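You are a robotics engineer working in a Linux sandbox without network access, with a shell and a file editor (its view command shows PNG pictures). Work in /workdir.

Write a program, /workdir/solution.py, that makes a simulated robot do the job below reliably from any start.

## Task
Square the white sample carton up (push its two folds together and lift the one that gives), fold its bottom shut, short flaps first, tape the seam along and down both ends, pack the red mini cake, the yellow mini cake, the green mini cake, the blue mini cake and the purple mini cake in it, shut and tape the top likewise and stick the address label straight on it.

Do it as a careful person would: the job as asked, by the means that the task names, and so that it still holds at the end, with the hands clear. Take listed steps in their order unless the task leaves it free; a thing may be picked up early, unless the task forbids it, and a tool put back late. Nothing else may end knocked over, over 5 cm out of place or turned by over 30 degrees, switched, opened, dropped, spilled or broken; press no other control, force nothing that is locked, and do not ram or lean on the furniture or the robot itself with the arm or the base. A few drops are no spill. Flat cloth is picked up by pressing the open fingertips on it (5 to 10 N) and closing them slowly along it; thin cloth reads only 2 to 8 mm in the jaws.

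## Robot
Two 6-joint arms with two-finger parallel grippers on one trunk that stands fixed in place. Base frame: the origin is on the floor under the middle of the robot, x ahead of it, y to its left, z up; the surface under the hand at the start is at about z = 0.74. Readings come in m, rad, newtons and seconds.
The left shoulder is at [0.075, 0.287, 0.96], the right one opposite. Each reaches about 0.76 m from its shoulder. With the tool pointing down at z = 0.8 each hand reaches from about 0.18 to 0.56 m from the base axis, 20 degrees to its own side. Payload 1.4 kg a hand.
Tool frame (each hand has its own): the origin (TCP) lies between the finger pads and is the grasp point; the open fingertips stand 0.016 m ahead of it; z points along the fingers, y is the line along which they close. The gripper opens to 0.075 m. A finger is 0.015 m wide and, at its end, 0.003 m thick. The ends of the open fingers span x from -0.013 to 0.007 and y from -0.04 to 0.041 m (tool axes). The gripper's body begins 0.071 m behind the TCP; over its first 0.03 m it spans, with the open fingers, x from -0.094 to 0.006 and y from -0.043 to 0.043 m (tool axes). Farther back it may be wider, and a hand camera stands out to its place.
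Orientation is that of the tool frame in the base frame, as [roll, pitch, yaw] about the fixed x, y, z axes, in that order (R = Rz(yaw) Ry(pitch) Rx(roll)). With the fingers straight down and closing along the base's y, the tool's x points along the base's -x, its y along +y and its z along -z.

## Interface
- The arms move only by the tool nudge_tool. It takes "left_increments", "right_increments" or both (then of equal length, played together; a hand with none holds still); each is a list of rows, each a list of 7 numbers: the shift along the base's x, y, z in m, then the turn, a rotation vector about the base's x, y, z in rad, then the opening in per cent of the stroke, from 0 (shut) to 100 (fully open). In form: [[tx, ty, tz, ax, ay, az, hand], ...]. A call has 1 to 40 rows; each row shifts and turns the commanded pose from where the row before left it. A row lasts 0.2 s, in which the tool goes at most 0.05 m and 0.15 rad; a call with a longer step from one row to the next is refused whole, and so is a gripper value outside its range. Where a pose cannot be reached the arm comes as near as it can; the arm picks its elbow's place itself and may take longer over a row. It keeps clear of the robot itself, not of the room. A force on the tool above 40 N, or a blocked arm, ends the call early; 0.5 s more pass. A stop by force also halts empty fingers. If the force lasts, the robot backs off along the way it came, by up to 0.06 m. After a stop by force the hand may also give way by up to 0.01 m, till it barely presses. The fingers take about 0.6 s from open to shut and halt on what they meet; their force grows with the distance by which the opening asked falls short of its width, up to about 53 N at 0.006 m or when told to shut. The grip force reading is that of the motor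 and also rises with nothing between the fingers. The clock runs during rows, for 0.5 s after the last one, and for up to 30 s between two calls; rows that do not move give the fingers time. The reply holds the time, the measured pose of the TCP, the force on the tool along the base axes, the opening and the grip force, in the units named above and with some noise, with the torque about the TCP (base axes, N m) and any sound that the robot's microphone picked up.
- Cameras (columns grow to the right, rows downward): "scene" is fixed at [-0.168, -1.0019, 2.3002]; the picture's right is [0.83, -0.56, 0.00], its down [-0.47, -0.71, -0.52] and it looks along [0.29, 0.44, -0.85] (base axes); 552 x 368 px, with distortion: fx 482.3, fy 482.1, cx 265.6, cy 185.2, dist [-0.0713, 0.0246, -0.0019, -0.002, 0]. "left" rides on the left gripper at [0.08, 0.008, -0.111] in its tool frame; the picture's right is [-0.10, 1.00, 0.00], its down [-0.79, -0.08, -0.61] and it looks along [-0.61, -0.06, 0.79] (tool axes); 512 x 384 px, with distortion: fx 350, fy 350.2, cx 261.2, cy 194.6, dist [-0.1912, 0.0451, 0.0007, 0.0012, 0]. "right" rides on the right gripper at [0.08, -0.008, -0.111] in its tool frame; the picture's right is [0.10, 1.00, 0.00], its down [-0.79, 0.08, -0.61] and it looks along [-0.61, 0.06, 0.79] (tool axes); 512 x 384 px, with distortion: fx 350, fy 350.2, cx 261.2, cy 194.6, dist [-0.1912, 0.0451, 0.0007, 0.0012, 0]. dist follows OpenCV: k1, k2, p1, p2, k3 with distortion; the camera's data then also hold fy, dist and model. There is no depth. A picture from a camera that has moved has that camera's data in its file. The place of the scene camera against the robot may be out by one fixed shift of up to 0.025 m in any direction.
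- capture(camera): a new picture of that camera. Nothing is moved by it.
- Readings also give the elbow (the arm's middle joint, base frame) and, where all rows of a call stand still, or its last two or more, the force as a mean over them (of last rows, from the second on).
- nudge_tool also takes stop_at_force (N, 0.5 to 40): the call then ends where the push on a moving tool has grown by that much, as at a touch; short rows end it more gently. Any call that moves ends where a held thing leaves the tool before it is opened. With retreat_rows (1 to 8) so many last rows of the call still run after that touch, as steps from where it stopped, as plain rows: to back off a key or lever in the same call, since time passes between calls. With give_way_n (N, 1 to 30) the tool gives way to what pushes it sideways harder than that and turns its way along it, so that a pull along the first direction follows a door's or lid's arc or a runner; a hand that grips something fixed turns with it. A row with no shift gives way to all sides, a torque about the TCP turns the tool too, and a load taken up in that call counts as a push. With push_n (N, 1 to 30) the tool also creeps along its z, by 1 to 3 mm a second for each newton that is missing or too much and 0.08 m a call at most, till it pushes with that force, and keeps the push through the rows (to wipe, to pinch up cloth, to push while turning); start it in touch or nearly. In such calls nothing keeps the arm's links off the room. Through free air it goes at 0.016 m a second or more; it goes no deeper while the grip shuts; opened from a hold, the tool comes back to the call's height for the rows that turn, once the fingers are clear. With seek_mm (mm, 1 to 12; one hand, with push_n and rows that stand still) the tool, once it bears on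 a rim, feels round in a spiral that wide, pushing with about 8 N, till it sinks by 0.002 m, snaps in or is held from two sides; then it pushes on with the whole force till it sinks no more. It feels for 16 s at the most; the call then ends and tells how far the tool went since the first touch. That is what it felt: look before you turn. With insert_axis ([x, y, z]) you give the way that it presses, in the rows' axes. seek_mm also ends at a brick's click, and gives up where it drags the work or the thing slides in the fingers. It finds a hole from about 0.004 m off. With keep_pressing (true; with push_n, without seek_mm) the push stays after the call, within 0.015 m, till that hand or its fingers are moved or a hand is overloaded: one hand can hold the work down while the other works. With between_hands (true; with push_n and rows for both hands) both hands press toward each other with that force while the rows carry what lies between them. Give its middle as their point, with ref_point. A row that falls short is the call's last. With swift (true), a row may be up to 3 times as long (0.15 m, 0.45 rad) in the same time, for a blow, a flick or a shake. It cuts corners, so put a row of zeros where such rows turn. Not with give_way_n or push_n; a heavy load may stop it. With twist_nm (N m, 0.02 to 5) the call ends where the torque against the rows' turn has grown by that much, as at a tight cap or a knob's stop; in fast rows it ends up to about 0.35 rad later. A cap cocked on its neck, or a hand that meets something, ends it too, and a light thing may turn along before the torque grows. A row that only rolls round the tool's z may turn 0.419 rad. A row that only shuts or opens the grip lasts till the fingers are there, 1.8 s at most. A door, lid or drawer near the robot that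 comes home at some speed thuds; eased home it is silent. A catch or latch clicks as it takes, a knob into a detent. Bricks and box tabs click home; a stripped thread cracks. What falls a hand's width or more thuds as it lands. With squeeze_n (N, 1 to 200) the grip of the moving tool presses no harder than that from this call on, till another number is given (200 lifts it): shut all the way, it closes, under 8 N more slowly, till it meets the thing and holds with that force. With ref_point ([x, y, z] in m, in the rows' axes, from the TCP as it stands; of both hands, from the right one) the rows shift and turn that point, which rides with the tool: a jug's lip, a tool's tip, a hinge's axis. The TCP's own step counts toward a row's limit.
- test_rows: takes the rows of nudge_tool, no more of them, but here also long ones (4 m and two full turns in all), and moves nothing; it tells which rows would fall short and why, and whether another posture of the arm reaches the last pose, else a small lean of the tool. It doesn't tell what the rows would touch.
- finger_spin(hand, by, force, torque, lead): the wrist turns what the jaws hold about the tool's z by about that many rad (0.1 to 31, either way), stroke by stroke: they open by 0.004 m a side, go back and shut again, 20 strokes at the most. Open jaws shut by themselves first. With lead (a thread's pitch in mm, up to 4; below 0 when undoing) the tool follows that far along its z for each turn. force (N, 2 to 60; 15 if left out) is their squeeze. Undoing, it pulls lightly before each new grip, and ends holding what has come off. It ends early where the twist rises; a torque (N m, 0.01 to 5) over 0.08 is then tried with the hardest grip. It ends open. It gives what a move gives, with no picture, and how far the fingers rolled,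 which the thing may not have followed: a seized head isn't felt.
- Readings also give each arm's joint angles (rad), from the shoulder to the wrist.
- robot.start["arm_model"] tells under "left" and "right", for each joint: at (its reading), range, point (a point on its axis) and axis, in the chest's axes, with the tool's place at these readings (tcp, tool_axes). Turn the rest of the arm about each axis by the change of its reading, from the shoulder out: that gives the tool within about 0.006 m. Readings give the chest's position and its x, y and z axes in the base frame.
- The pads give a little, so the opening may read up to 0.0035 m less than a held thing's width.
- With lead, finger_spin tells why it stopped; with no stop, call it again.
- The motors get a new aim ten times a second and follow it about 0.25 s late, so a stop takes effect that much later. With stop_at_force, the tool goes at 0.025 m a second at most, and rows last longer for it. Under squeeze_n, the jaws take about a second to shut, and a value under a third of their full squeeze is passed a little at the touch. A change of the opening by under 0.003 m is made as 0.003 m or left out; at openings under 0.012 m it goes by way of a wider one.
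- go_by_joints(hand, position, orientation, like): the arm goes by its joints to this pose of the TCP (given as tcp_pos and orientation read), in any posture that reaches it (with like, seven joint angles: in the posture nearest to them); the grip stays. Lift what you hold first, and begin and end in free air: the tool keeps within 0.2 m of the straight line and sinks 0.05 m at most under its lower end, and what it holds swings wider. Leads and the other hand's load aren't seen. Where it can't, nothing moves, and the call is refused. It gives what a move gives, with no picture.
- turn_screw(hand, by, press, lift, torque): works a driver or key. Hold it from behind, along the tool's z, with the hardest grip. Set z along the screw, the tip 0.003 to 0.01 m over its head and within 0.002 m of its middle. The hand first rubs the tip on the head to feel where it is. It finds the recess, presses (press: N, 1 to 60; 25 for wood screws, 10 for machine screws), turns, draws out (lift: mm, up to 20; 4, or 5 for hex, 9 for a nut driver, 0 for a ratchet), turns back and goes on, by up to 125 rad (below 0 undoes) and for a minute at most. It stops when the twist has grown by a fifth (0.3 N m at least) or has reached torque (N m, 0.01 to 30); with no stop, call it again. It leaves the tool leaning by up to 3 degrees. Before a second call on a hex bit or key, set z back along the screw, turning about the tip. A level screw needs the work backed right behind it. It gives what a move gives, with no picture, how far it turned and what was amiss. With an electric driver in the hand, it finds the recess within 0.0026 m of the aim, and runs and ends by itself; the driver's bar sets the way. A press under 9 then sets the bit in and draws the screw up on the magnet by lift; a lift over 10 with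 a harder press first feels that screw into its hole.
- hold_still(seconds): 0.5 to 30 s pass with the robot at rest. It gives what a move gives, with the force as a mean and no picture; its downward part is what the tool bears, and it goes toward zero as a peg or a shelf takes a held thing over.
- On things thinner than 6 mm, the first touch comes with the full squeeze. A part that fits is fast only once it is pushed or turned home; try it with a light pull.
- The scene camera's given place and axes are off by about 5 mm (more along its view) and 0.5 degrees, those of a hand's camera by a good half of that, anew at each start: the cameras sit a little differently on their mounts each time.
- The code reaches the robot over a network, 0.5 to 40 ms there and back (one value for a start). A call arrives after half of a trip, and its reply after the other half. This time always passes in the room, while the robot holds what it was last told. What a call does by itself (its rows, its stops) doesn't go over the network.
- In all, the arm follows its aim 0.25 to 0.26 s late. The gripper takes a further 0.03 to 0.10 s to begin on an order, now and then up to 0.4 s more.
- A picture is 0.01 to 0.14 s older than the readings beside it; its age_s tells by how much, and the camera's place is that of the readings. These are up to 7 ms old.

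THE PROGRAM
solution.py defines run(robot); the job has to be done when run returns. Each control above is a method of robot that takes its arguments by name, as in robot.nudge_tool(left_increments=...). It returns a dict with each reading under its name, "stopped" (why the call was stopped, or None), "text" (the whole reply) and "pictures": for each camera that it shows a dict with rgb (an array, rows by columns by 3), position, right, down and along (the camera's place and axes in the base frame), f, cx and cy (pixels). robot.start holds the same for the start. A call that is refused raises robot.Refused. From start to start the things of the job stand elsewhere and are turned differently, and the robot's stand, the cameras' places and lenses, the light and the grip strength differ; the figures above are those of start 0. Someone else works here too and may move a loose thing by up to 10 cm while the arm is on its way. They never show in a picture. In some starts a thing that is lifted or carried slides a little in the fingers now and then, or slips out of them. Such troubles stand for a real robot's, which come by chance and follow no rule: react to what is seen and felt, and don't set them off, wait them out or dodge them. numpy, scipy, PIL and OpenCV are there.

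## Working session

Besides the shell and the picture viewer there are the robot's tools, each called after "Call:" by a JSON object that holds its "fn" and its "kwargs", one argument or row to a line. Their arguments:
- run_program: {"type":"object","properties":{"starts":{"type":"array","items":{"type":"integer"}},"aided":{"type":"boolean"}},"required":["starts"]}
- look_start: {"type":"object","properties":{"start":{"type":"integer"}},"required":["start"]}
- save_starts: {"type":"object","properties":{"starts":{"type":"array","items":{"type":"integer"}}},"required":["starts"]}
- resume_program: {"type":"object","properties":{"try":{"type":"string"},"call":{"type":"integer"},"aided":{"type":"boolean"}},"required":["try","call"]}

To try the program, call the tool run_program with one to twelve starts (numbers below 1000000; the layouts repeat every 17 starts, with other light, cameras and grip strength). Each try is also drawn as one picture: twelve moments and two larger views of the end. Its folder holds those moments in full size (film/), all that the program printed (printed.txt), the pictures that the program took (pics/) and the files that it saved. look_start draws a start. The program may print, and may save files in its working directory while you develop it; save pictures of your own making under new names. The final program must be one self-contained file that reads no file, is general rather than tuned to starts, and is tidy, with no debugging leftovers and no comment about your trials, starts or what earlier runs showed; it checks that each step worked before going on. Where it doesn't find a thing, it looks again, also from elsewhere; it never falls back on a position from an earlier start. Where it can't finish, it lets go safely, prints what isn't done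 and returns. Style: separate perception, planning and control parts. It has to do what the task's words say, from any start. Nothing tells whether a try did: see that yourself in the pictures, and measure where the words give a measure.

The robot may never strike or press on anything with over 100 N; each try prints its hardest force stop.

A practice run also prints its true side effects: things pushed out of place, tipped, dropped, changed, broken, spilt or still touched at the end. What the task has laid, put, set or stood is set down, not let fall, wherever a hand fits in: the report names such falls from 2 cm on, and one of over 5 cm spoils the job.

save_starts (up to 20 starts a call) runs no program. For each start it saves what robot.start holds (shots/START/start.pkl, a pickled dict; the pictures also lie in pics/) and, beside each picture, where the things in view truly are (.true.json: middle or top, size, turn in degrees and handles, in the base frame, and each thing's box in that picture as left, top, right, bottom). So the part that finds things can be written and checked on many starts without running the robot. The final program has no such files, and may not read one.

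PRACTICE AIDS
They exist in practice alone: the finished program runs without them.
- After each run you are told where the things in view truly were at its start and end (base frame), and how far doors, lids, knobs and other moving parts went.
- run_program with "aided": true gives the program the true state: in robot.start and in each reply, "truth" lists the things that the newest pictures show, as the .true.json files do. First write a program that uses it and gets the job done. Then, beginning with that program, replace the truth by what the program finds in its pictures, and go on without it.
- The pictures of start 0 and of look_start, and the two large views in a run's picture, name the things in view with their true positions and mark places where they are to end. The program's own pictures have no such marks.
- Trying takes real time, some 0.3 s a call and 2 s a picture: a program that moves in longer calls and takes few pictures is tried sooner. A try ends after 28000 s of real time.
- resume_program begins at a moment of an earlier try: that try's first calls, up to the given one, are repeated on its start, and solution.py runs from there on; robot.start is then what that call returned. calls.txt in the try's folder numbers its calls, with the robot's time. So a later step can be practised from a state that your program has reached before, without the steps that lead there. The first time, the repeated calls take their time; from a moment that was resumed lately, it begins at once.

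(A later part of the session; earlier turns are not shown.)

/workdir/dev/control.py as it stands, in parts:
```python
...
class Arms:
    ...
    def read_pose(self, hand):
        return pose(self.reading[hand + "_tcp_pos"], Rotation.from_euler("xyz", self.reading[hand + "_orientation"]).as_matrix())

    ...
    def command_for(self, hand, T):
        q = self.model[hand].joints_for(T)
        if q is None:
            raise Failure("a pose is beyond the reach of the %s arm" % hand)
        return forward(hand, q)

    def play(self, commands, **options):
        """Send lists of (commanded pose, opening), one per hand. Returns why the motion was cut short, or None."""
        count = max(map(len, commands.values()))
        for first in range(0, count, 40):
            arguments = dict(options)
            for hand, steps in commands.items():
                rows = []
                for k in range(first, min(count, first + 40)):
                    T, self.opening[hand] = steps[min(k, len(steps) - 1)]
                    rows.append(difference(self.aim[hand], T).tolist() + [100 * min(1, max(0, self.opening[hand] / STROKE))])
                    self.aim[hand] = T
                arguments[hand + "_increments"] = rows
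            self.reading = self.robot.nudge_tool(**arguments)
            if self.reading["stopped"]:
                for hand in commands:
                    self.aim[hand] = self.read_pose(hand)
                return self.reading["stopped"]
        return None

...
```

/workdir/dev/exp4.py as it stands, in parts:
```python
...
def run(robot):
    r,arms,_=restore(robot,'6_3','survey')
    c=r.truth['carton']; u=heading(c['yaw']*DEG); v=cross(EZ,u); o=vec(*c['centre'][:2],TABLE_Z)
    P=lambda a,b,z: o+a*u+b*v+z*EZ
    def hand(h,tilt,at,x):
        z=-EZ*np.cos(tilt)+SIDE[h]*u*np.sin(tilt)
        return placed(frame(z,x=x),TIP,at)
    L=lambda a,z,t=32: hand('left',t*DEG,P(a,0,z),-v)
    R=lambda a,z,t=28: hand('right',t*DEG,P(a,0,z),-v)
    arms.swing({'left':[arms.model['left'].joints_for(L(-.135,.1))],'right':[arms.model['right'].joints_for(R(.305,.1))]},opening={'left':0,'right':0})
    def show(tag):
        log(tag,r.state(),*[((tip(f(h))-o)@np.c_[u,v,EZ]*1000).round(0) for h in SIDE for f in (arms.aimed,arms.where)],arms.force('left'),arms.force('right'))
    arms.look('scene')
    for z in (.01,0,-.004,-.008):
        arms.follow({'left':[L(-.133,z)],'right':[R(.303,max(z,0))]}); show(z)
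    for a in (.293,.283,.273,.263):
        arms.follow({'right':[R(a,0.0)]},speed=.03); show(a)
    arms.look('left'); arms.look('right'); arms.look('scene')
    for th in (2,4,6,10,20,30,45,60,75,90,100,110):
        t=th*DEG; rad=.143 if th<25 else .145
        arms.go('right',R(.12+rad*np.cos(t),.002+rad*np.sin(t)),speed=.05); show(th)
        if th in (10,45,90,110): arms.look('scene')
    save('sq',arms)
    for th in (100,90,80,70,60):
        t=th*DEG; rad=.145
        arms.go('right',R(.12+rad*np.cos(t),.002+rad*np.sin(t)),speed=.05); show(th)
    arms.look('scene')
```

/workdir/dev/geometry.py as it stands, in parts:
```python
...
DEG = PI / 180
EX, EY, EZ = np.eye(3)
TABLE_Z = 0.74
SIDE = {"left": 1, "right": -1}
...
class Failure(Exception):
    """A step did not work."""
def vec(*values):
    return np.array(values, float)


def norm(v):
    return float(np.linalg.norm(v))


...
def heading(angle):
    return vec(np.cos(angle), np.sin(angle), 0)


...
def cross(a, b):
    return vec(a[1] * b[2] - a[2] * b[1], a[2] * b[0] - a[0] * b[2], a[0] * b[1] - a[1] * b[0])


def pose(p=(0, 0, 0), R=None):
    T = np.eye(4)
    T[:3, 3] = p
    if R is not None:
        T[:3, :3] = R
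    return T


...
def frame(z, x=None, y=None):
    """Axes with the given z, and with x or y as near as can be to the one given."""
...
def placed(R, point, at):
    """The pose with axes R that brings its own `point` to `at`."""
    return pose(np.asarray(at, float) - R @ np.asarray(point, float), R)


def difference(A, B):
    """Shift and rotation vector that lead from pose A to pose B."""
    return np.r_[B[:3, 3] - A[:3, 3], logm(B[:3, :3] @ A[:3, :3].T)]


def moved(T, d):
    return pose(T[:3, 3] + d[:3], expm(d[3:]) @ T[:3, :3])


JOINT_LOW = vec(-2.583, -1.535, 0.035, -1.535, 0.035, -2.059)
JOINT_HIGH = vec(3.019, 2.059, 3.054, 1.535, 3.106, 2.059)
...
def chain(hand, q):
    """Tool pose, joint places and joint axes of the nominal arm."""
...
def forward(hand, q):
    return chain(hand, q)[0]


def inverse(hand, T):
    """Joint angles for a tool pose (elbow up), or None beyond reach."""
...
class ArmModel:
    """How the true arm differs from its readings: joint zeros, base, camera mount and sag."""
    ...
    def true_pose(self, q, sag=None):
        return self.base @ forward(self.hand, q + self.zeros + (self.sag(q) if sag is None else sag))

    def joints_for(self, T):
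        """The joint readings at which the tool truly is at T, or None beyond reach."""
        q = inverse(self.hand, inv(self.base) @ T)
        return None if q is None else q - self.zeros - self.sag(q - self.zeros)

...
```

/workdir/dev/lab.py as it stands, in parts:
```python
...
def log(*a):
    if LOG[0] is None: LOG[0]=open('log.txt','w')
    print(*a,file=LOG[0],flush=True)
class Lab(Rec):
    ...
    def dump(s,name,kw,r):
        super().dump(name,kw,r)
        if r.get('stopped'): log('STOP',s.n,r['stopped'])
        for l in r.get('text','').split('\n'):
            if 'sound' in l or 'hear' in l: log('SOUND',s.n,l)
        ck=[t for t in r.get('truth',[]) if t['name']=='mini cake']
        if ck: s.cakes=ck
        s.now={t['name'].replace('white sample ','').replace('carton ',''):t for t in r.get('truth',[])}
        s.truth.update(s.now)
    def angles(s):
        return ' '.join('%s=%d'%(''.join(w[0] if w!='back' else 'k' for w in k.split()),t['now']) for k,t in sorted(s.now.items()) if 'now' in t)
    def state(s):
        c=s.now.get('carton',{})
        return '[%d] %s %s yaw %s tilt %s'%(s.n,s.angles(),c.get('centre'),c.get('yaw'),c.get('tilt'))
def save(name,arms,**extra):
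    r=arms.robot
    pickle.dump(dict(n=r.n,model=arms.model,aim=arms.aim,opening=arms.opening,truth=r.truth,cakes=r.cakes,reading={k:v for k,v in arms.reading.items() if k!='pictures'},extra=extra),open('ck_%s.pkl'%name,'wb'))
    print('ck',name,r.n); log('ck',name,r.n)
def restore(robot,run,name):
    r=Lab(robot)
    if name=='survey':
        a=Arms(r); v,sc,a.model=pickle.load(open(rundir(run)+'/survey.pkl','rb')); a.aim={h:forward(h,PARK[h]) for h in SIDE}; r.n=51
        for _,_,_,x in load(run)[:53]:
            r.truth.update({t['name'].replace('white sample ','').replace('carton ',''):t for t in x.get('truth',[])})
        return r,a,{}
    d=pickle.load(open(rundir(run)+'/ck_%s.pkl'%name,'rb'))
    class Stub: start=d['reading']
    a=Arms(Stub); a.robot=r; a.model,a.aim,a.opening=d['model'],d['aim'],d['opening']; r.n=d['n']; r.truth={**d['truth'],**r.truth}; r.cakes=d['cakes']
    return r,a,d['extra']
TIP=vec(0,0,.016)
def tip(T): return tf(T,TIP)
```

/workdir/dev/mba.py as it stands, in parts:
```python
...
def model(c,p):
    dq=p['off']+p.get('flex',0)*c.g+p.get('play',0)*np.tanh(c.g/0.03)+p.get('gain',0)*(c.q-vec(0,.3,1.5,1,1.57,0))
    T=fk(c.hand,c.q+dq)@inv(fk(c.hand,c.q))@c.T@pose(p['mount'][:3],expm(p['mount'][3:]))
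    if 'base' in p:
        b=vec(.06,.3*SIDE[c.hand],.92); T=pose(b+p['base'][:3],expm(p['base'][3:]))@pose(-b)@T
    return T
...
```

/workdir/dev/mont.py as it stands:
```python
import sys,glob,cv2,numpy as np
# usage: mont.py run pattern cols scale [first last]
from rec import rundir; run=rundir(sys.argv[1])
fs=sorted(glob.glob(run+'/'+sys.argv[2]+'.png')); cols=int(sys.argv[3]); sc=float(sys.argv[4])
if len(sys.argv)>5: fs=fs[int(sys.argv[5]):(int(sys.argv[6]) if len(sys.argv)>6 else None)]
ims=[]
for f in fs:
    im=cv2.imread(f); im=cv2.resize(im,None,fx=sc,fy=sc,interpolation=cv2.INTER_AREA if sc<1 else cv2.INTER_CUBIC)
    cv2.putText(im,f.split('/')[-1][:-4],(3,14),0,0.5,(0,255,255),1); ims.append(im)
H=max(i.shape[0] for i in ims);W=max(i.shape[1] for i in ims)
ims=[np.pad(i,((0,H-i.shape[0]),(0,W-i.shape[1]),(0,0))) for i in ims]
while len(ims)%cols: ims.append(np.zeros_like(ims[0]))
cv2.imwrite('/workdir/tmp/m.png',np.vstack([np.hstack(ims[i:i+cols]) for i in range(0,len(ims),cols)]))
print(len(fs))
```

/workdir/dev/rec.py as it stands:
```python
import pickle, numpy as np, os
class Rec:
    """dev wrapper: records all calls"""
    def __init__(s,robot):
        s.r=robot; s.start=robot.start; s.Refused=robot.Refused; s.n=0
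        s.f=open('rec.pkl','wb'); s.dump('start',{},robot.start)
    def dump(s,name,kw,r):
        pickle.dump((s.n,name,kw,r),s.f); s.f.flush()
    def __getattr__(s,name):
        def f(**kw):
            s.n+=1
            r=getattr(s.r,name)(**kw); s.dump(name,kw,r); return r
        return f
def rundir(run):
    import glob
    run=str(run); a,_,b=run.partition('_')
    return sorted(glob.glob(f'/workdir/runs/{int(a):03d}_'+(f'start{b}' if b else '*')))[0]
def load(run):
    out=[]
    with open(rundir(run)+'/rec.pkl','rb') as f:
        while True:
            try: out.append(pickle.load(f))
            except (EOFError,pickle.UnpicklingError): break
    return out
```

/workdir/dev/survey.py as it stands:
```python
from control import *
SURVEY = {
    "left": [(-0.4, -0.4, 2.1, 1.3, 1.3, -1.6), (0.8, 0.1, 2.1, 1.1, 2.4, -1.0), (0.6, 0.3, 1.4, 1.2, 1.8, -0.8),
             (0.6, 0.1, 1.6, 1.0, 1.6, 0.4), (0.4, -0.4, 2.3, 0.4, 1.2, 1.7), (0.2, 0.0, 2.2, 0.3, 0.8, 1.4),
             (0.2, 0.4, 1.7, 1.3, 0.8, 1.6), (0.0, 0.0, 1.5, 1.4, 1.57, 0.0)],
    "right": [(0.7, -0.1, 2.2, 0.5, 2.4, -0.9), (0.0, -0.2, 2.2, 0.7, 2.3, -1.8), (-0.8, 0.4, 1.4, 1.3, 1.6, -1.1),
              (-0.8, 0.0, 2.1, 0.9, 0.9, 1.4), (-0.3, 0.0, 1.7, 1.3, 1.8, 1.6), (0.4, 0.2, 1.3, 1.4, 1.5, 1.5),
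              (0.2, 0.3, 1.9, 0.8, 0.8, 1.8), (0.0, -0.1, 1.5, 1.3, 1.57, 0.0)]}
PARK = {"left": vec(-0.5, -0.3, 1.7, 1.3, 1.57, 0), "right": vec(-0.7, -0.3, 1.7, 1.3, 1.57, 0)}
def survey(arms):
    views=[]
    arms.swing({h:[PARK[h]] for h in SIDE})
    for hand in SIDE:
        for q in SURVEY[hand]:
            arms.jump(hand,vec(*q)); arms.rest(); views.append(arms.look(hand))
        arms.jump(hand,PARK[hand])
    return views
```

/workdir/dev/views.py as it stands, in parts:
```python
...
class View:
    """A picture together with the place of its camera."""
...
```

```bash
cd /workdir/dev; python - <<'E'
from lab import *
R=load('8')
print(R[1][3]['text'][600:]); print(R[3][3]['text'][600:])
T=forward('right',PARK['right'])
for row in R[1][2]['right_increments']:
    T=moved(T,np.array(row[:6])); print(inverse('right',T))
E
```

```text
.4332, 1.1431]
right hand out of reach, approached as far as the arm can: row 7 (row 7: joint 4 at its end (1 is at the shoulder); short by 0.01 m and 0.035 rad)
left joints allow a turn about the tool's z of: [2.618, -1.571]
right joints allow a turn about the tool's z of: [0.349, -1.396]
chest position: [0.0, -0.0001, 0.96]
chest axes: [[1.0, 0.0, 0.0], [0.0, 1.0, 0.0], [0.0, 0.0, 1.0]]
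1.1311]
left joints allow a turn about the tool's z of: [2.618, -1.571]
right joints allow a turn about the tool's z of: [2.793, -1.396]
chest position: [0.0, -0.0001, 0.96]
chest axes: [[1.0, 0.0, 0.0], [0.0, 1.0, 0.0], [0.0, 0.0, 1.0]]
[-0.697 -0.142  1.597  1.337  1.53  -0.092]
[-0.694  0.02   1.492  1.375  1.49  -0.185]
[-0.691  0.184  1.385  1.414  1.449 -0.281]
[-0.689  0.352  1.276  1.453  1.407 -0.378]
[-0.685  0.524  1.165  1.494  1.364 -0.478]
[-0.682  0.7    1.05   1.535  1.32  -0.58 ]
[-0.679  0.88   0.933  1.578  1.275 -0.685]
[-0.676  1.057  0.818  1.619  1.231 -0.787]
[-0.676  1.057  0.818  1.619  1.231 -0.787]
[-0.676  1.057  0.818  1.619  1.231 -0.787]
[-0.676  1.057  0.818  1.619  1.231 -0.787]
[-0.676  1.057  0.818  1.619  1.231 -0.787]
[-0.676  1.057  0.818  1.619  1.231 -0.787]
[-0.676  1.057  0.818  1.619  1.231 -0.787]
```

```bash
cd /workdir/dev; python - <<'E'
s=open('control.py').read()
s=s.replace("""        if q is None:
            raise Failure("a pose is beyond the reach of the %s arm" % hand)""","""        if q is None or min((q - JOINT_LOW).min(), (JOINT_HIGH - q).min()) < -0.01:
            raise Failure("a pose is beyond the reach of the %s arm" % hand)""")
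s=s.replace("""            if self.reading["stopped"]:
                for hand in commands:
                    self.aim[hand] = self.read_pose(hand)
                return self.reading["stopped"]
""","""            reason = self.reading["stopped"] or ("out of reach" if "out of reach" in self.reading["text"] else None)
            if reason:
                for hand in commands:
                    self.aim[hand] = self.read_pose(hand)
                return reason
""")
open('control.py','w').write(s)
s=open('lab.py').read()
s=s.replace("if 'sound' in l or 'hear' in l: log('SOUND',s.n,l)","if not l.startswith(('left_','right_','time','chest','taken')) and 'joints allow' not in l: log('TEXT',s.n,l)")
s=s.replace("        if r.get('stopped'): log('STOP',s.n,r['stopped'])\n","")
open('lab.py','w').write(s)
s=open('exp4.py').read()
s=s.replace("R=lambda a,z,t=28","R=lambda a,z,t=25").replace("R(.305,.1)","R(.305,.07,20)")
open('exp4.py','w').write(s)
E
```

```text
(no output)
```

Call:
{"fn": "resume_program", "kwargs": {
  "try": "006_start3",
  "call": 51,
  "aided": true
}}

```text
start 3: the program ran to its end; ended at 71 s after 35 calls; force stops 0; side effects: so carton right is still touched; so carton left is still touched; so moss is still touched; picture: runs/009_start3/film.png
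truly, at the start (base frame, m): white sample carton middle [0.372, -0.214, 0.742], turned -88.0 degrees; mini cake middle [0.294, 0.19, 0.76], turned 18.0 degrees; white sample carton inside top [0.327, -0.216, 0.828], turned -88.0 degrees; mini cake middle [0.327, 0.031, 0.76], turned -106.0 degrees; mini cake middle [0.42, -0.016, 0.76], turned -171.0 degrees; mini cake middle [0.541, -0.087, 0.76], turned 9.0 degrees; mini cake middle [0.376, 0.221, 0.76], turned -108.0 degrees; address label middle [0.537, 0.071, 0.815], turned -88.0 degrees; white sample carton left bottom flap middle [0.28, -0.183, 0.749], turned to 0.0 degrees (shut 90.0, open 0.0); white sample carton left wall middle [0.37, -0.179, 0.749], turned to 2.0 degrees (shut 90.0, open 0.0); white sample carton front bottom flap middle [0.278, -0.218, 0.742], turned to 0.0 degrees (shut 90.0, open 0.0); white sample carton left top flap middle [0.46, -0.175, 0.749], turned to 0.0 degrees (shut 90.0, open 0.0); white sample carton front top flap middle [0.465, -0.21, 0.742], turned to 0.0 degrees (shut 90.0, open 0.0); white sample carton back bottom flap middle [0.285, -0.388, 0.752], turned to 0.0 degrees (shut 90.0, open 0.0); white sample carton back wall middle [0.379, -0.384, 0.752], turned to 178.0 degrees (shut 90.0, open 0.0); white sample carton right bottom flap middle [0.29, -0.423, 0.745], turned to -0.0 degrees (shut 90.0, open 0.0)
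truly, at the end (base frame, m): white sample carton middle [0.373, -0.167, 0.779], turned -87.0 degrees; white sample carton inside top [0.327, -0.143, 0.861], turned -87.0 degrees; mini cake middle [0.327, 0.031, 0.76], turned -106.0 degrees; mini cake middle [0.42, 0.013, 0.762], turned -171.0 degrees; mini cake middle [0.545, -0.084, 0.76], turned 2.0 degrees; mini cake middle [0.376, 0.221, 0.76], turned -108.0 degrees; address label middle [0.537, 0.071, 0.815], turned -88.0 degrees; white sample carton left wall middle [0.371, -0.132, 0.775], turned to 2.2 degrees (shut 90.0, open 0.0); white sample carton right wall middle [0.384, -0.361, 0.845], turned to 2.2 degrees (shut 90.0, open 0.0); white sample carton left top flap middle [0.461, -0.127, 0.775], turned to 0.0 degrees (shut 90.0, open 0.0); white sample carton right bottom flap middle [0.294, -0.366, 0.845], turned to -0.0 degrees (shut 90.0, open 0.0); white sample carton back wall middle [0.382, -0.325, 0.841], turned to 177.8 degrees (shut 90.0, open 0.0); white sample carton left bottom flap middle [0.281, -0.136, 0.775], turned to 0.0 degrees (shut 90.0, open 0.0); white sample carton back bottom flap middle [0.288, -0.33, 0.841], turned to 0.0 degrees (shut 90.0, open 0.0); white sample carton front bottom flap middle [0.279, -0.172, 0.779], turned to 0.0 degrees (shut 90.0, open 0.0); white sample carton back top flap middle [0.475, -0.32, 0.841], turned to 0.0 degrees (shut 90.0, open 0.0)
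truly, parts that move: white sample carton left bottom flap turns from 90 (shut) to 0 (open) degrees: 0 at the start, 0 to 0 on the way, 0 at the end; white sample carton left wall turns from 90 (shut) to 0 (open) degrees: 2 at the start, 2 to 2.2 on the way, 2.2 at the end; white sample carton front bottom flap turns from 90 (shut) to 0 (open) degrees: 0 at the start, 0 to 0 on the way, 0 at the end; white sample carton left top flap turns from 90 (shut) to 0 (open) degrees: 0 at the start, 0 to 0 on the way, 0 at the end; white sample carton front top flap turns from 90 (shut) to 0 (open) degrees: 0 at the start, 0 to 0 on the way, 0 at the end; white sample carton back bottom flap turns from 90 (shut) to 0 (open) degrees: 0 at the start, 0 to 0 on the way, 0 at the end; white sample carton back wall turns from 90 (shut) to 0 (open) degrees: 178 at the start, 177.8 to 178 on the way, 177.8 at the end; white sample carton right bottom flap turns from 90 (shut) to 0 (open) degrees: -0 at the start, -0 to -0 on the way, -0 at the end
ck sq 80
```

```bash
cd /workdir/dev; cut -c1-230 ../runs/009_start3/log.txt | sed 's/[a-z][bt]f=-\?0 //g'; python mont.py 9 'pics/*' 3 .8
```

```text
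0.01 [54] kw=178 lw=2 rw=2 None yaw None tilt None [-133.   -0.   10.] [-132.    4.   16.] [303.  -0.  10.] [302.  -1.  14.] [0.  1.3 2.4] [-3.8  3.1  1.6]
0 [55] kw=178 lw=2 rw=2 None yaw None tilt None [-133.   -0.   -0.] [-132.    4.    6.] [303.  -0.   0.] [304.   1.   6.] [-0.3  1.   2.8] [-1.8  0.5  1.4]
-0.004 [56] kw=178 lw=2 rw=2 None yaw None tilt None [-133.   -0.   -4.] [-132.    5.    3.] [303.  -0.   0.] [304.   1.   5.] [-0.7  1.6  2.6] [-1.1  1.4  1. ]
-0.008 [57] kw=178 lw=2 rw=2 None yaw None tilt None [-133.   -0.   -8.] [-129.    6.    3.] [303.  -0.   0.] [304.   1.   5.] [-1.2  0.8  3.1] [-1.1  1.8  1.3]
0.293 [58] kw=178 lw=2 rw=2 None yaw None tilt None [-133.   -0.   -8.] [-129.    6.    3.] [293.  -0.   0.] [296.  -0.  -1.] [-2.   0.5  2.2] [ 3.6 -3.4 -0.1]
0.283 [59] kw=178 lw=2 rw=2 None yaw None tilt None [-133.   -0.   -8.] [-129.    6.    3.] [283.  -0.   0.] [290.  -1.  -1.] [-1.2  1.2  3.6] [ 3.7 -6.4  1.7]
0.273 [60] kw=178 lw=2 rw=2 None yaw None tilt None [-133.   -0.   -8.] [-129.    6.    3.] [273.  -0.   0.] [285.   0.  -1.] [-1.4  0.9  2.9] [ 2.7 -6.   1.3]
0.263 [61] kw=178 lw=2 rw=2 None yaw None tilt None [-133.   -0.   -8.] [-129.    6.    3.] [263.  -0.   0.] [278.   1.  -1.] [-1.3  1.3  3.3] [ 4.6 -7.2  0.8]
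2 [65] kw=178 lw=2 rw=2 [0.372, -0.202, 0.742] yaw -87.0 tilt 0 [-133.   -0.   -8.] [-130.    5.    2.] [263.  -0.   7.] [278.   1.  -0.] [-0.5  1.4  3.3] [ 4.3 -5.9 -2.4]
4 [66] kw=178 lw=2 rw=2 [0.372, -0.202, 0.743] yaw -87.0 tilt 0 [-133.   -0.   -8.] [-130.    5.    2.] [263.  -0.  12.] [278.   3.   3.] [-1.2  2.   3.5] [ 4.6 -5.7 -2.7]
6 [67] kw=178 lw=2 rw=2 [0.372, -0.202, 0.744] yaw -87.0 tilt 1 [-133.   -0.   -8.] [-130.    5.    2.] [262.  -0.  17.] [278.   2.   6.] [0.  1.8 4.8] [ 3.3 -5.8 -3. ]
10 [68] kw=178 lw=2 rw=2 [0.372, -0.202, 0.747] yaw -87.0 tilt 2 [-133.   -0.   -8.] [-130.    5.    2.] [261.  -0.  27.] [278.   3.  17.] [-0.3  2.4  3.7] [ 2.  -5.4 -3.1]
20 [70] kw=178 lw=2 rw=2 [0.373, -0.202, 0.754] yaw -87.0 tilt 6 [-133.   -0.   -8.] [-130.    5.    2.] [254.  -0.  51.] [275.   6.  41.] [-1.3  1.7  4.2] [ 2.9 -6.3 -2.3]
30 [71] kw=178 lw=2 rw=2 [0.374, -0.201, 0.761] yaw -87.0 tilt 9 [-133.   -0.   -8.] [-130.    5.    2.] [246.  -0.  75.] [272.   7.  65.] [-0.3  1.5  5.6] [ 3.5 -6.3 -0.3]
45 [72] kw=178 lw=2 rw=2 [0.375, -0.199, 0.77] yaw -86.0 tilt 14 [-133.   -0.   -8.] [-131.    5.    2.] [223.  -0. 105.] [264.  10.  96.] [-0.6  2.5  6.4] [  3.8 -10.5   0.5]
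60 [74] kw=178 lw=2 rw=2 [0.376, -0.194, 0.778] yaw -86.0 tilt 17 [-133.   -0.   -8.] [-134.    5.    1.] [192.  -0. 128.] [252.  14. 122.] [-0.9  2.1  5.9] [  3.5 -15.3   2.4]
75 [75] kw=178 lw=2 rw=2 [0.381, -0.185, 0.783] yaw -84.0 tilt 20 [-133.   -0.   -8.] [-140.    6.    1.] [158.  -0. 142.] [238.  28. 139.] [-0.2  4.7  7.5] [  2.1 -17.    4.7]
90 [76] kw=177 lw=2 rw=2 [0.386, -0.175, 0.786] yaw -81.0 tilt 22 [-133.   -0.   -8.] [-149.    6.    1.] [120.  -0. 147.] [222.  45. 150.] [0.9 7.3 9.2] [  3.2 -20.4   6.9]
100 [78] kw=177 lw=2 rw=2 [0.391, -0.168, 0.787] yaw -78.0 tilt 22 [-133.   -0.   -8.] [-155.    5.   -0.] [ 95.  -0. 145.] [211.  63. 154.] [-0.4  7.3 11.1] [  6.5 -24.2   8.5]
110 [79] kw=177 lw=2 rw=2 [0.397, -0.16, 0.788] yaw -74.0 tilt 23 [-133.   -0.   -8.] [-161.    3.   -0.] [ 70.  -0. 138.] [197.  85. 157.] [ 1.8  9.6 12.9] [  6.6 -24.1  10.1]
ck sq 80
100 [81] kw=177 lw=2 rw=2 [0.39, -0.159, 0.788] yaw -77.0 tilt 23 [-133.   -0.   -8.] [-162.    3.   -0.] [ 95.  -0. 145.] [203.  66. 156.] [ 1.9 10.4 12.8] [  0.8 -16.7   6.2]
90 [82] kw=177 lw=2 rw=2 [0.38, -0.16, 0.785] yaw -82.0 tilt 21 [-133.   -0.   -8.] [-163.    3.   -1.] [120.  -0. 147.] [210.  32. 148.] [ 1.5  8.9 11.4] [  0.4 -13.8   3.4]
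80 [83] kw=177 lw=2 rw=2 [0.375, -0.161, 0.784] yaw -85.0 tilt 21 [-133.   -0.   -8.] [-162.    3.   -0.] [145.  -0. 145.] [214.  17. 143.] [ 1.6  9.4 11. ] [-3.7 -8.9  2.8]
70 [84] kw=177 lw=2 rw=2 [0.373, -0.163, 0.782] yaw -86.0 tilt 19 [-133.   -0.   -8.] [-161.    3.   -1.] [170.  -0. 138.] [219.   8. 135.] [ 1.8  9.8 11.6] [-3.4 -5.5  0.7]
60 [85] kw=177 lw=2 rw=2 [0.373, -0.167, 0.779] yaw -87.0 tilt 18 [-133.   -0.   -8.] [-158.    5.   -0.] [192.  -0. 128.] [226.   5. 125.] [1.2 7.4 8.9] [-3.7 -2.1  0.4]
9
```

View /workdir/tmp/m.png

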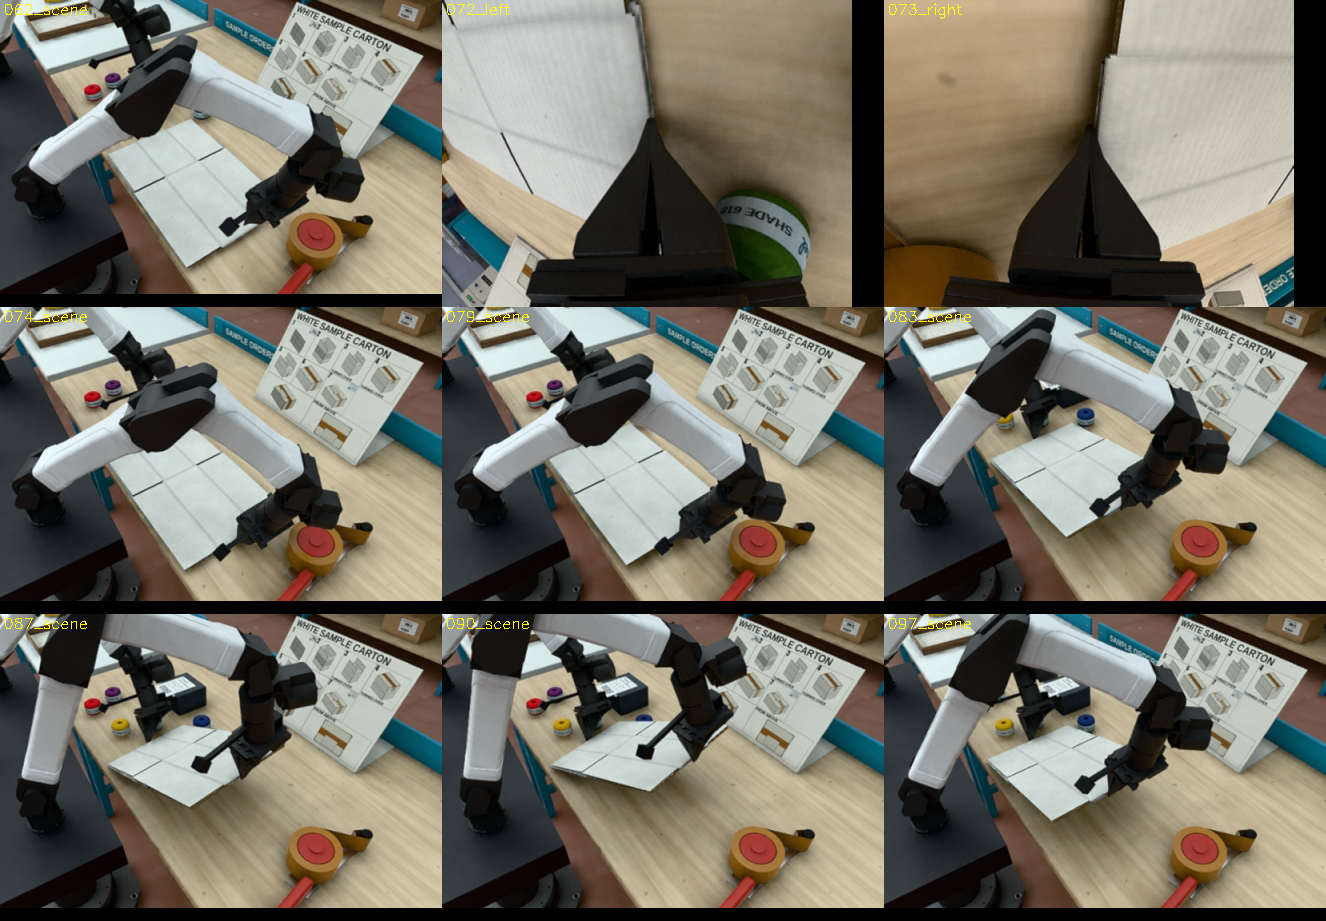

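```bash
cd /workdir/dev; cat > stiff2.py <<'E'
from lab import *
R=load('9')
aim={h:forward(h,PARK[h]) for h in SIDE}
X={h:[] for h in SIDE};Y={h:[] for h in SIDE}
for n,name,kw,r in R[1:]:
    if name!='nudge_tool': continue
    for h in SIDE:
        for row in kw.get(h+'_increments',[]): aim[h]=moved(aim[h],np.array(row[:6]))
        q=np.delete(np.array(r[h+'_joint angles']),2); qc=inverse(h,aim[h])
        T,pl,ax=chain(h,q); f=np.array(r[h+'_contact_force']); t=np.array(r[h+'_torque'])
        tau=np.array([a@(np.cross(T[:3,3]-p,f)+t) for p,a in zip(pl,ax)])
        X[h].append(q-qc);Y[h].append(tau)
        if h=='right' and n>66: print(n,q-qc,tau,t)
for h in SIDE:
    x,y=np.array(X[h]),np.array(Y[h]); k=(x*y).sum(0)/(x*x).sum(0); print(h,k,(y-k*x).std(0))
E
python stiff2.py
```

```text
67 [-0.016  0.019 -0.011 -0.043  0.029 -0.017] [-1.192 -0.191 -1.718 -1.711  0.491 -0.342] [-0.02 -0.08  0.02]
68 [-0.017  0.014 -0.008 -0.049  0.029 -0.018] [-1.284  0.14  -1.239 -1.437  0.548 -0.373] [ 0.   -0.11  0.06]
70 [-0.02   0.012 -0.011 -0.059  0.033 -0.023] [-1.451 -0.241 -1.681 -1.655  0.535 -0.382] [ 0.02 -0.14  0.03]
71 [-0.025  0.011 -0.014 -0.068  0.044 -0.027] [-1.345 -0.9   -2.07  -1.618  0.45  -0.367] [ 0.01 -0.16  0.04]
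72 [-0.038  0.002 -0.021 -0.094  0.081 -0.041] [-2.731 -1.167 -2.764 -2.07   1.053 -0.505] [ 0.04 -0.1   0.03]
74 [-0.054 -0.007 -0.034 -0.116  0.137 -0.058] [-4.396 -1.762 -3.576 -2.434  1.828 -0.756] [ 0.05 -0.12  0.09]
75 [-0.071 -0.015 -0.048 -0.166  0.184 -0.079] [-5.449 -2.385 -3.779 -2.2    2.271 -0.823] [ 0.04 -0.16  0.09]
76 [-0.092 -0.026 -0.063 -0.215  0.245 -0.102] [-6.792 -3.208 -4.796 -2.641  2.829 -1.027] [ 0.05 -0.17  0.14]
78 [-0.105 -0.034 -0.071 -0.265  0.284 -0.115] [-8.169 -4.015 -6.349 -3.628  3.339 -1.247] [ 0.06 -0.15  0.18]
79 [-0.117 -0.042 -0.086 -0.313  0.311 -0.128] [-8.678 -4.728 -6.741 -3.631  3.464 -1.301] [ 0.   -0.16  0.22]
81 [-0.077 -0.047 -0.059 -0.279  0.305 -0.091] [-6.265 -2.922 -3.583 -1.798  2.772 -0.802] [-0.23 -0.26  0.  ]
82 [-0.057 -0.04  -0.033 -0.186  0.292 -0.069] [-4.8   -1.682 -2.441 -1.37   2.528 -0.614] [-0.42 -0.09 -0.04]
83 [-0.04  -0.033 -0.02  -0.132  0.234 -0.048] [-3.432 -1.072 -0.68   0.008  1.933 -0.381] [-0.36  0.    0.01]
84 [-0.027 -0.029 -0.005 -0.1    0.172 -0.033] [-2.245 -0.242  0.04   0.17   1.331 -0.207] [-0.27  0.05  0.  ]
85 [-0.017 -0.021 -0.003 -0.071  0.119 -0.018] [-1.153 -0.012  0.552  0.516  0.809 -0.106] [-0.22  0.04  0.05]
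left [ 95.791  88.458 186.874   3.508  11.605   8.453] [0.361 0.686 0.46  0.333 0.232 0.06 ]
right [77.088 51.229 83.666 11.132 10.236 10.485] [0.276 1.256 0.767 1.056 0.274 0.123]
```

```bash
cd /workdir/dev; cat > control.py <<'E'
from views import *


# =====================================================================================
# Control: moving the arms
# =====================================================================================
STROKE = 0.075
TIP = vec(0, 0, 0.016)
STIFFNESS = vec(80, 80, 80, 10, 10, 10)


class Step:
    """A true pose of the tool, the force that it is to exert there at one of its points, and its opening."""

    def __init__(self, T, force=(0, 0, 0), at=TIP, opening=None, torque=(0, 0, 0)):
        self.T, self.opening = T, opening
        self.wrench = np.r_[force, cross(T[:3, :3] @ at, force) + torque]

    def toward(self, other, part):
        step = Step(moved(self.T, difference(self.T, other.T) * part), opening=self.opening + (other.opening - self.opening) * part)
        step.wrench = self.wrench + (other.wrench - self.wrench) * part
        return step


def jacobian(hand, q):
    T, places, axes = chain(hand, q)
    return np.c_[np.cross(axes, T[:3, 3] - places), axes].T


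class Arms:
    """Both arms, moved in true coordinates through their calibrated models."""

    def __init__(self, robot):
        self.robot = robot
        self.reading = robot.start
        self.model = {hand: ArmModel(hand) for hand in SIDE}
        self.aim, self.goal = {}, {}
        for hand in SIDE:
            self.stay(hand, STROKE)

    def stay(self, hand, opening=None):
        """Take the place where the hand has got to as its aim."""
        self.aim[hand] = self.read_pose(hand)
        self.goal[hand] = Step(self.where(hand), opening=self.goal[hand].opening if opening is None else opening)

    def adopt(self, models):
        self.model = models
        for hand in SIDE:
            self.goal[hand].T = models[hand].true_pose(inverse(hand, self.aim[hand]))

    def joints(self, hand):
        return np.delete(np.array(self.reading[hand + "_joint angles"], float), 2)

    def read_pose(self, hand):
        return pose(self.reading[hand + "_tcp_pos"], Rotation.from_euler("xyz", self.reading[hand + "_orientation"]).as_matrix())

    def where(self, hand):
        """The true pose of the tool."""
        return self.model[hand].true_pose(self.joints(hand))

    def aimed(self, hand):
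        return self.goal[hand].T

    def width(self, hand):
        return self.reading[hand + "_grip_width"]

    def force(self, hand):
        return np.array(self.reading[hand + "_contact_force"], float)

    def pushing(self, hand, at=TIP):
        """The force that the tool exerts at one of its points, judged by how far the joints have given way."""
        q = self.joints(hand)
        J = jacobian(hand, q)
        J = J[:3] + np.cross(J[3:].T, forward(hand, q)[:3, :3] @ at).T
        friction = vec(0.5, 0.8, 0.8, 0.2, 0.12, 0.12)
        return np.linalg.lstsq(J.T / friction[:, None], STIFFNESS * (inverse(hand, self.aim[hand]) - q) / friction, rcond=None)[0]

    def look(self, camera):
        picture = self.robot.capture(camera=camera)["pictures"][camera]
        return View(picture, camera, self.joints(camera), self.model[camera]) if camera in SIDE else View(picture)

    def command_for(self, hand, step):
        q = self.model[hand].joints_for(step.T)
        if q is None or min((q - JOINT_LOW).min(), (JOINT_HIGH - q).min()) < -0.01:
            raise Failure("a pose is beyond the reach of the %s arm" % hand)
        q = q + jacobian(hand, q).T @ step.wrench / STIFFNESS
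        return forward(hand, np.clip(q, JOINT_LOW + 0.002, JOINT_HIGH - 0.002))

    def play(self, steps, **options):
        """Send equally long lists of steps, one per hand. Returns why the motion was cut short, or None."""
        commands = {hand: [self.command_for(hand, step) for step in steps[hand]] for hand in steps}
        for first in range(0, max(map(len, steps.values())), 40):
            arguments = dict(options)
            for hand in steps:
                rows = arguments[hand + "_increments"] = []
                for T, step in zip(commands[hand][first:first + 40], steps[hand][first:]):
                    rows.append(difference(self.aim[hand], T).tolist() + [100 * min(1, max(0, step.opening / STROKE))])
                    self.aim[hand], self.goal[hand] = T, step
            self.reading = self.robot.nudge_tool(**arguments)
            reason = self.reading["stopped"] or ("out of reach" if "out of reach" in self.reading["text"] else None)
            if reason:
                for hand in steps:
                    self.stay(hand)
                return reason
        return None

    def follow(self, paths, speed=0.12, turn=0.5, rest=0, **options):
        """Lead each hand through its poses or steps, all hands in step, at up to speed (m/s) and turn (rad/s)."""
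        count = max(map(len, paths.values()))
        paths = {hand: [self.goal[hand]] + [s if isinstance(s, Step) else Step(s) for s in list(path) + [path[-1]] * (count - len(path))]
                 for hand, path in paths.items()}
        seconds = np.full(count, 1e-6)
        for hand, path in paths.items():
            for k, (a, b) in enumerate(zip(path, path[1:])):
                b.opening = a.opening if b.opening is None else b.opening
                d, sent = difference(a.T, b.T), difference(self.command_for(hand, a), self.command_for(hand, b))
                seconds[k] = max(seconds[k], norm(d[:3]) / speed, norm(d[3:]) / turn, norm(sent[:3]) / 0.21, norm(sent[3:]) / 0.64,
                                 norm(b.wrench[:3] - a.wrench[:3]) / 15, abs(b.opening - a.opening) / 0.125)
        clock = np.r_[0, np.cumsum(seconds)]
        rows = int(np.ceil(clock[-1] / 0.2))
        places = np.interp(np.r_[np.arange(1, rows + 1) / rows, [1] * rest] * clock[-1], clock, np.arange(count + 1))
        return self.play({hand: [path[k].toward(path[k + 1], place - k) for place in places for k in [min(int(place), count - 1)]]
                          for hand, path in paths.items()}, **options)

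    def go(self, hand, *path, **options):
        return self.follow({hand: path}, **options)

    def swing(self, routes, opening=None, speed=0.21, turn=0.64):
        """Move by the joints through lists of postures, both hands at once."""
        paths = {}
        for hand, postures in routes.items():
            postures = [self.model[hand].joints_for(self.aimed(hand))] + list(postures)
            knots = np.r_[0, np.cumsum([np.abs(b - a).max() + 1e-9 for a, b in zip(postures, postures[1:])])]
            along = np.array([np.interp(np.linspace(0, knots[-1], 41)[1:], knots, joint) for joint in np.transpose(postures)]).T
            start, end = self.goal[hand].opening, (opening or {}).get(hand, self.goal[hand].opening)
            paths[hand] = [Step(self.model[hand].true_pose(q), opening=start + (end - start) * (k + 1) / 40) for k, q in enumerate(along)]
        return self.follow(paths, speed, turn)

    def jump(self, hand, q):
        """A quick move of an empty hand through free air."""
        T = forward(hand, q)
        self.reading = self.robot.go_by_joints(hand=hand, position=T[:3, 3].tolist(), like=np.insert(q, 2, 0).tolist(),
                                               orientation=Rotation.from_matrix(T[:3, :3]).as_euler("xyz").tolist())
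        self.aim[hand], self.goal[hand] = T, Step(self.model[hand].true_pose(q), opening=self.goal[hand].opening)
        if self.reading["stopped"]:
            self.stay(hand)
        return self.reading["stopped"]

    def grip(self, hand, opening, rows=3, **options):
        step = self.goal[hand].toward(self.goal[hand], 0)
        step.opening = opening
        return self.play({hand: [step] * rows}, **options)

    def rest(self, seconds=0.5):
        self.reading = self.robot.hold_still(seconds=seconds)

    def settle(self, targets, tolerance=0.0015, tries=3):
        """Make up for the joints' friction till the tools truly stand at their targets."""
        for _ in range(tries):
            errors = {hand: difference(self.where(hand), T) for hand, T in targets.items()}
            off = {hand: d for hand, d in errors.items() if norm(d[:3]) > tolerance or norm(d[3:]) > 10 * tolerance}
            if not off:
                break
            self.follow({hand: [moved(self.aimed(hand), 0.8 * d)] for hand, d in off.items()})
E
python - <<'E'
s=open('lab.py').read()
s=s.replace("'%s=%d'","'%s=%.1f'").replace("if 'now' in t)","if 'now' in t and (t['now']!=0 or 'wall' in k))")
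s=s.replace("aim=arms.aim,opening=arms.opening","aim=arms.aim,goal=arms.goal").replace("a.model,a.aim,a.opening=d['model'],d['aim'],d['opening']","a.model,a.aim,a.goal=d['model'],d['aim'],d['goal']")
s=s.replace("v,sc,a.model=pickle.load(open(rundir(run)+'/survey.pkl','rb')); a.aim={h:forward(h,PARK[h]) for h in SIDE}; r.n=51","v,sc,m=pickle.load(open(rundir(run)+'/survey.pkl','rb')); a.aim={h:forward(h,PARK[h]) for h in SIDE}; a.adopt(m); r.n=51")
s=s.replace("TIP=vec(0,0,.016)\n","")
open('lab.py','w').write(s)
E
cat > exp4.py <<'E'
from lab import *
def run(robot):
    r,arms,_=restore(robot,'6_3','survey')
    c=r.truth['carton']; u=heading(c['yaw']*DEG); v=cross(EZ,u); o=vec(*c['centre'][:2],TABLE_Z)
    P=lambda a,b,z: o+a*u+b*v+z*EZ
    def hand(h,tilt,at,x):
        z=-EZ*np.cos(tilt)+SIDE[h]*u*np.sin(tilt)
        return placed(frame(z,x=x),TIP,at)
    L=lambda a,z,t: hand('left',t*DEG,P(a,0,z),-v)
    R=lambda a,z,t: hand('right',t*DEG,P(a,0,z),-v)
    arms.swing({'left':[arms.model['left'].joints_for(L(-.135,.07,20))],'right':[arms.model['right'].joints_for(R(.305,.07,10))]},opening={'left':0,'right':0})
    def show(tag):
        log(tag,r.state(),*[((tip(f(h))-o)@np.c_[u,v,EZ]*1000).round(0) for h in SIDE for f in (arms.where,)],[round(np.arcsin(arms.where(h)[:3,2]@u)/DEG) for h in SIDE],arms.pushing('left').round(1),arms.pushing('right').round(1))
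    arms.follow({'left':[Step(L(-.133,0,20),-3*EZ)],'right':[Step(R(.303,0,10),-1*EZ)]}); arms.look('scene'); show('down')
    save('down',arms)
    for tl,tr in ((20,10),(10,10),(3,0),(14,20)):
      try:
        for F in (3,8,15,22):
            arms.follow({'left':[Step(L(-.123,0,tl),F*u-3*EZ)],'right':[Step(R(.293,0,tr),-F*u)]},speed=.03); show((tl,tr,F))
        arms.look('left'); arms.look('right')
        for z in (.005,.012,.02):
            arms.follow({'right':[Step(R(.293,z,tr),-F*u)]},speed=.03); show(('lift',z))
        if r.now.get('left wall',{}).get('now',0)>4: break
        arms.follow({'right':[Step(R(.293,0,tr),-F*u)]})
        arms.follow({'left':[Step(L(-.123,0,tl),-3*EZ)],'right':[Step(R(.293,0,tr),-2*EZ)]})
      except Failure as e: log(e)
    save('up',arms)
E
python -c "import exp4"
```

```text
(no output)
```

Call:
{"fn": "resume_program", "kwargs": {
  "try": "006_start3",
  "call": 51,
  "aided": true
}}

```text
start 3: the program ran to its end; ended at 86 s after 47 calls; force stops 0; side effects: so carton is still touched; picture: runs/010_start3/film.png
truly, at the start (base frame, m): white sample carton middle [0.372, -0.214, 0.742], turned -88.0 degrees; mini cake middle [0.294, 0.19, 0.76], turned 18.0 degrees; white sample carton inside top [0.327, -0.216, 0.828], turned -88.0 degrees; mini cake middle [0.327, 0.031, 0.76], turned -106.0 degrees; mini cake middle [0.42, -0.016, 0.76], turned -171.0 degrees; mini cake middle [0.541, -0.087, 0.76], turned 9.0 degrees; mini cake middle [0.376, 0.221, 0.76], turned -108.0 degrees; address label middle [0.537, 0.071, 0.815], turned -88.0 degrees; white sample carton left bottom flap middle [0.28, -0.183, 0.749], turned to 0.0 degrees (shut 90.0, open 0.0); white sample carton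 left wall middle [0.37, -0.179, 0.749], turned to 2.0 degrees (shut 90.0, open 0.0); white sample carton front bottom flap middle [0.278, -0.218, 0.742], turned to 0.0 degrees (shut 90.0, open 0.0); white sample carton left top flap middle [0.46, -0.175, 0.749], turned to 0.0 degrees (shut 90.0, open 0.0); white sample carton front top flap middle [0.465, -0.21, 0.742], turned to 0.0 degrees (shut 90.0, open 0.0); white sample carton back bottom flap middle [0.285, -0.388, 0.752], turned to 0.0 degrees (shut 90.0, open 0.0); white sample carton back wall middle [0.379, -0.384, 0.752], turned to 178.0 degrees (shut 90.0, open 0.0); white sample carton right bottom flap middle [0.29, -0.423, 0.745], turned to -0.0 degrees (shut 90.0, open 0.0)
truly, at the end (base frame, m): white sample carton middle [0.373, -0.208, 0.742], turned -89.0 degrees; mini cake middle [0.294, 0.19, 0.76], turned 18.0 degrees; mini cake middle [0.327, 0.031, 0.76], turned -106.0 degrees; mini cake middle [0.42, -0.016, 0.76], turned -171.0 degrees; mini cake middle [0.541, -0.087, 0.76], turned 9.0 degrees; mini cake middle [0.376, 0.221, 0.76], turned -108.0 degrees; white sample carton left wall middle [0.373, -0.173, 0.749], turned to 2.0 degrees (shut 90.0, open 0.0); white sample carton right wall middle [0.377, -0.413, 0.745], turned to 2.0 degrees (shut 90.0, open 0.0); white sample carton left top flap middle [0.462, -0.171, 0.749], turned to 0.0 degrees (shut 90.0, open 0.0); white sample carton left bottom flap middle [0.283, -0.174, 0.749], turned to 0.0 degrees (shut 90.0, open 0.0); white sample carton back wall middle [0.376, -0.378, 0.752], turned to 178.0 degrees (shut 90.0, open 0.0); white sample carton right bottom flap middle [0.287, -0.415, 0.745], turned to -0.0 degrees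 (shut 90.0, open 0.0); red tape gun middle [0.459, -0.624, 0.769], turned 12.0 degrees; white sample carton front top flap middle [0.467, -0.206, 0.742], turned to 0.0 degrees (shut 90.0, open 0.0); white sample carton front bottom flap middle [0.279, -0.21, 0.742], turned to 0.0 degrees (shut 90.0, open 0.0); white sample carton back top flap middle [0.47, -0.376, 0.752], turned to 0.0 degrees (shut 90.0, open 0.0)
truly, parts that move: white sample carton left bottom flap turns from 90 (shut) to 0 (open) degrees: 0 at the start, 0 to 0 on the way, 0 at the end; white sample carton left wall turns from 90 (shut) to 0 (open) degrees: 2 at the start, 2 to 2 on the way, 2 at the end; white sample carton front bottom flap turns from 90 (shut) to 0 (open) degrees: 0 at the start, 0 to 0 on the way, 0 at the end; white sample carton left top flap turns from 90 (shut) to 0 (open) degrees: 0 at the start, 0 to 0 on the way, 0 at the end; white sample carton front top flap turns from 90 (shut) to 0 (open) degrees: 0 at the start, 0 to 0 on the way, 0 at the end; white sample carton back bottom flap turns from 90 (shut) to 0 (open) degrees: 0 at the start, 0 to 0 on the way, 0 at the end; white sample carton back wall turns from 90 (shut) to 0 (open) degrees: 178 at the start, 178 to 178 on the way, 178 at the end; white sample carton right bottom flap turns from 90 (shut) to 0 (open) degrees: -0 at the start, -0 to -0 on the way, -0 at the end
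ck down 54
ck up 98
```

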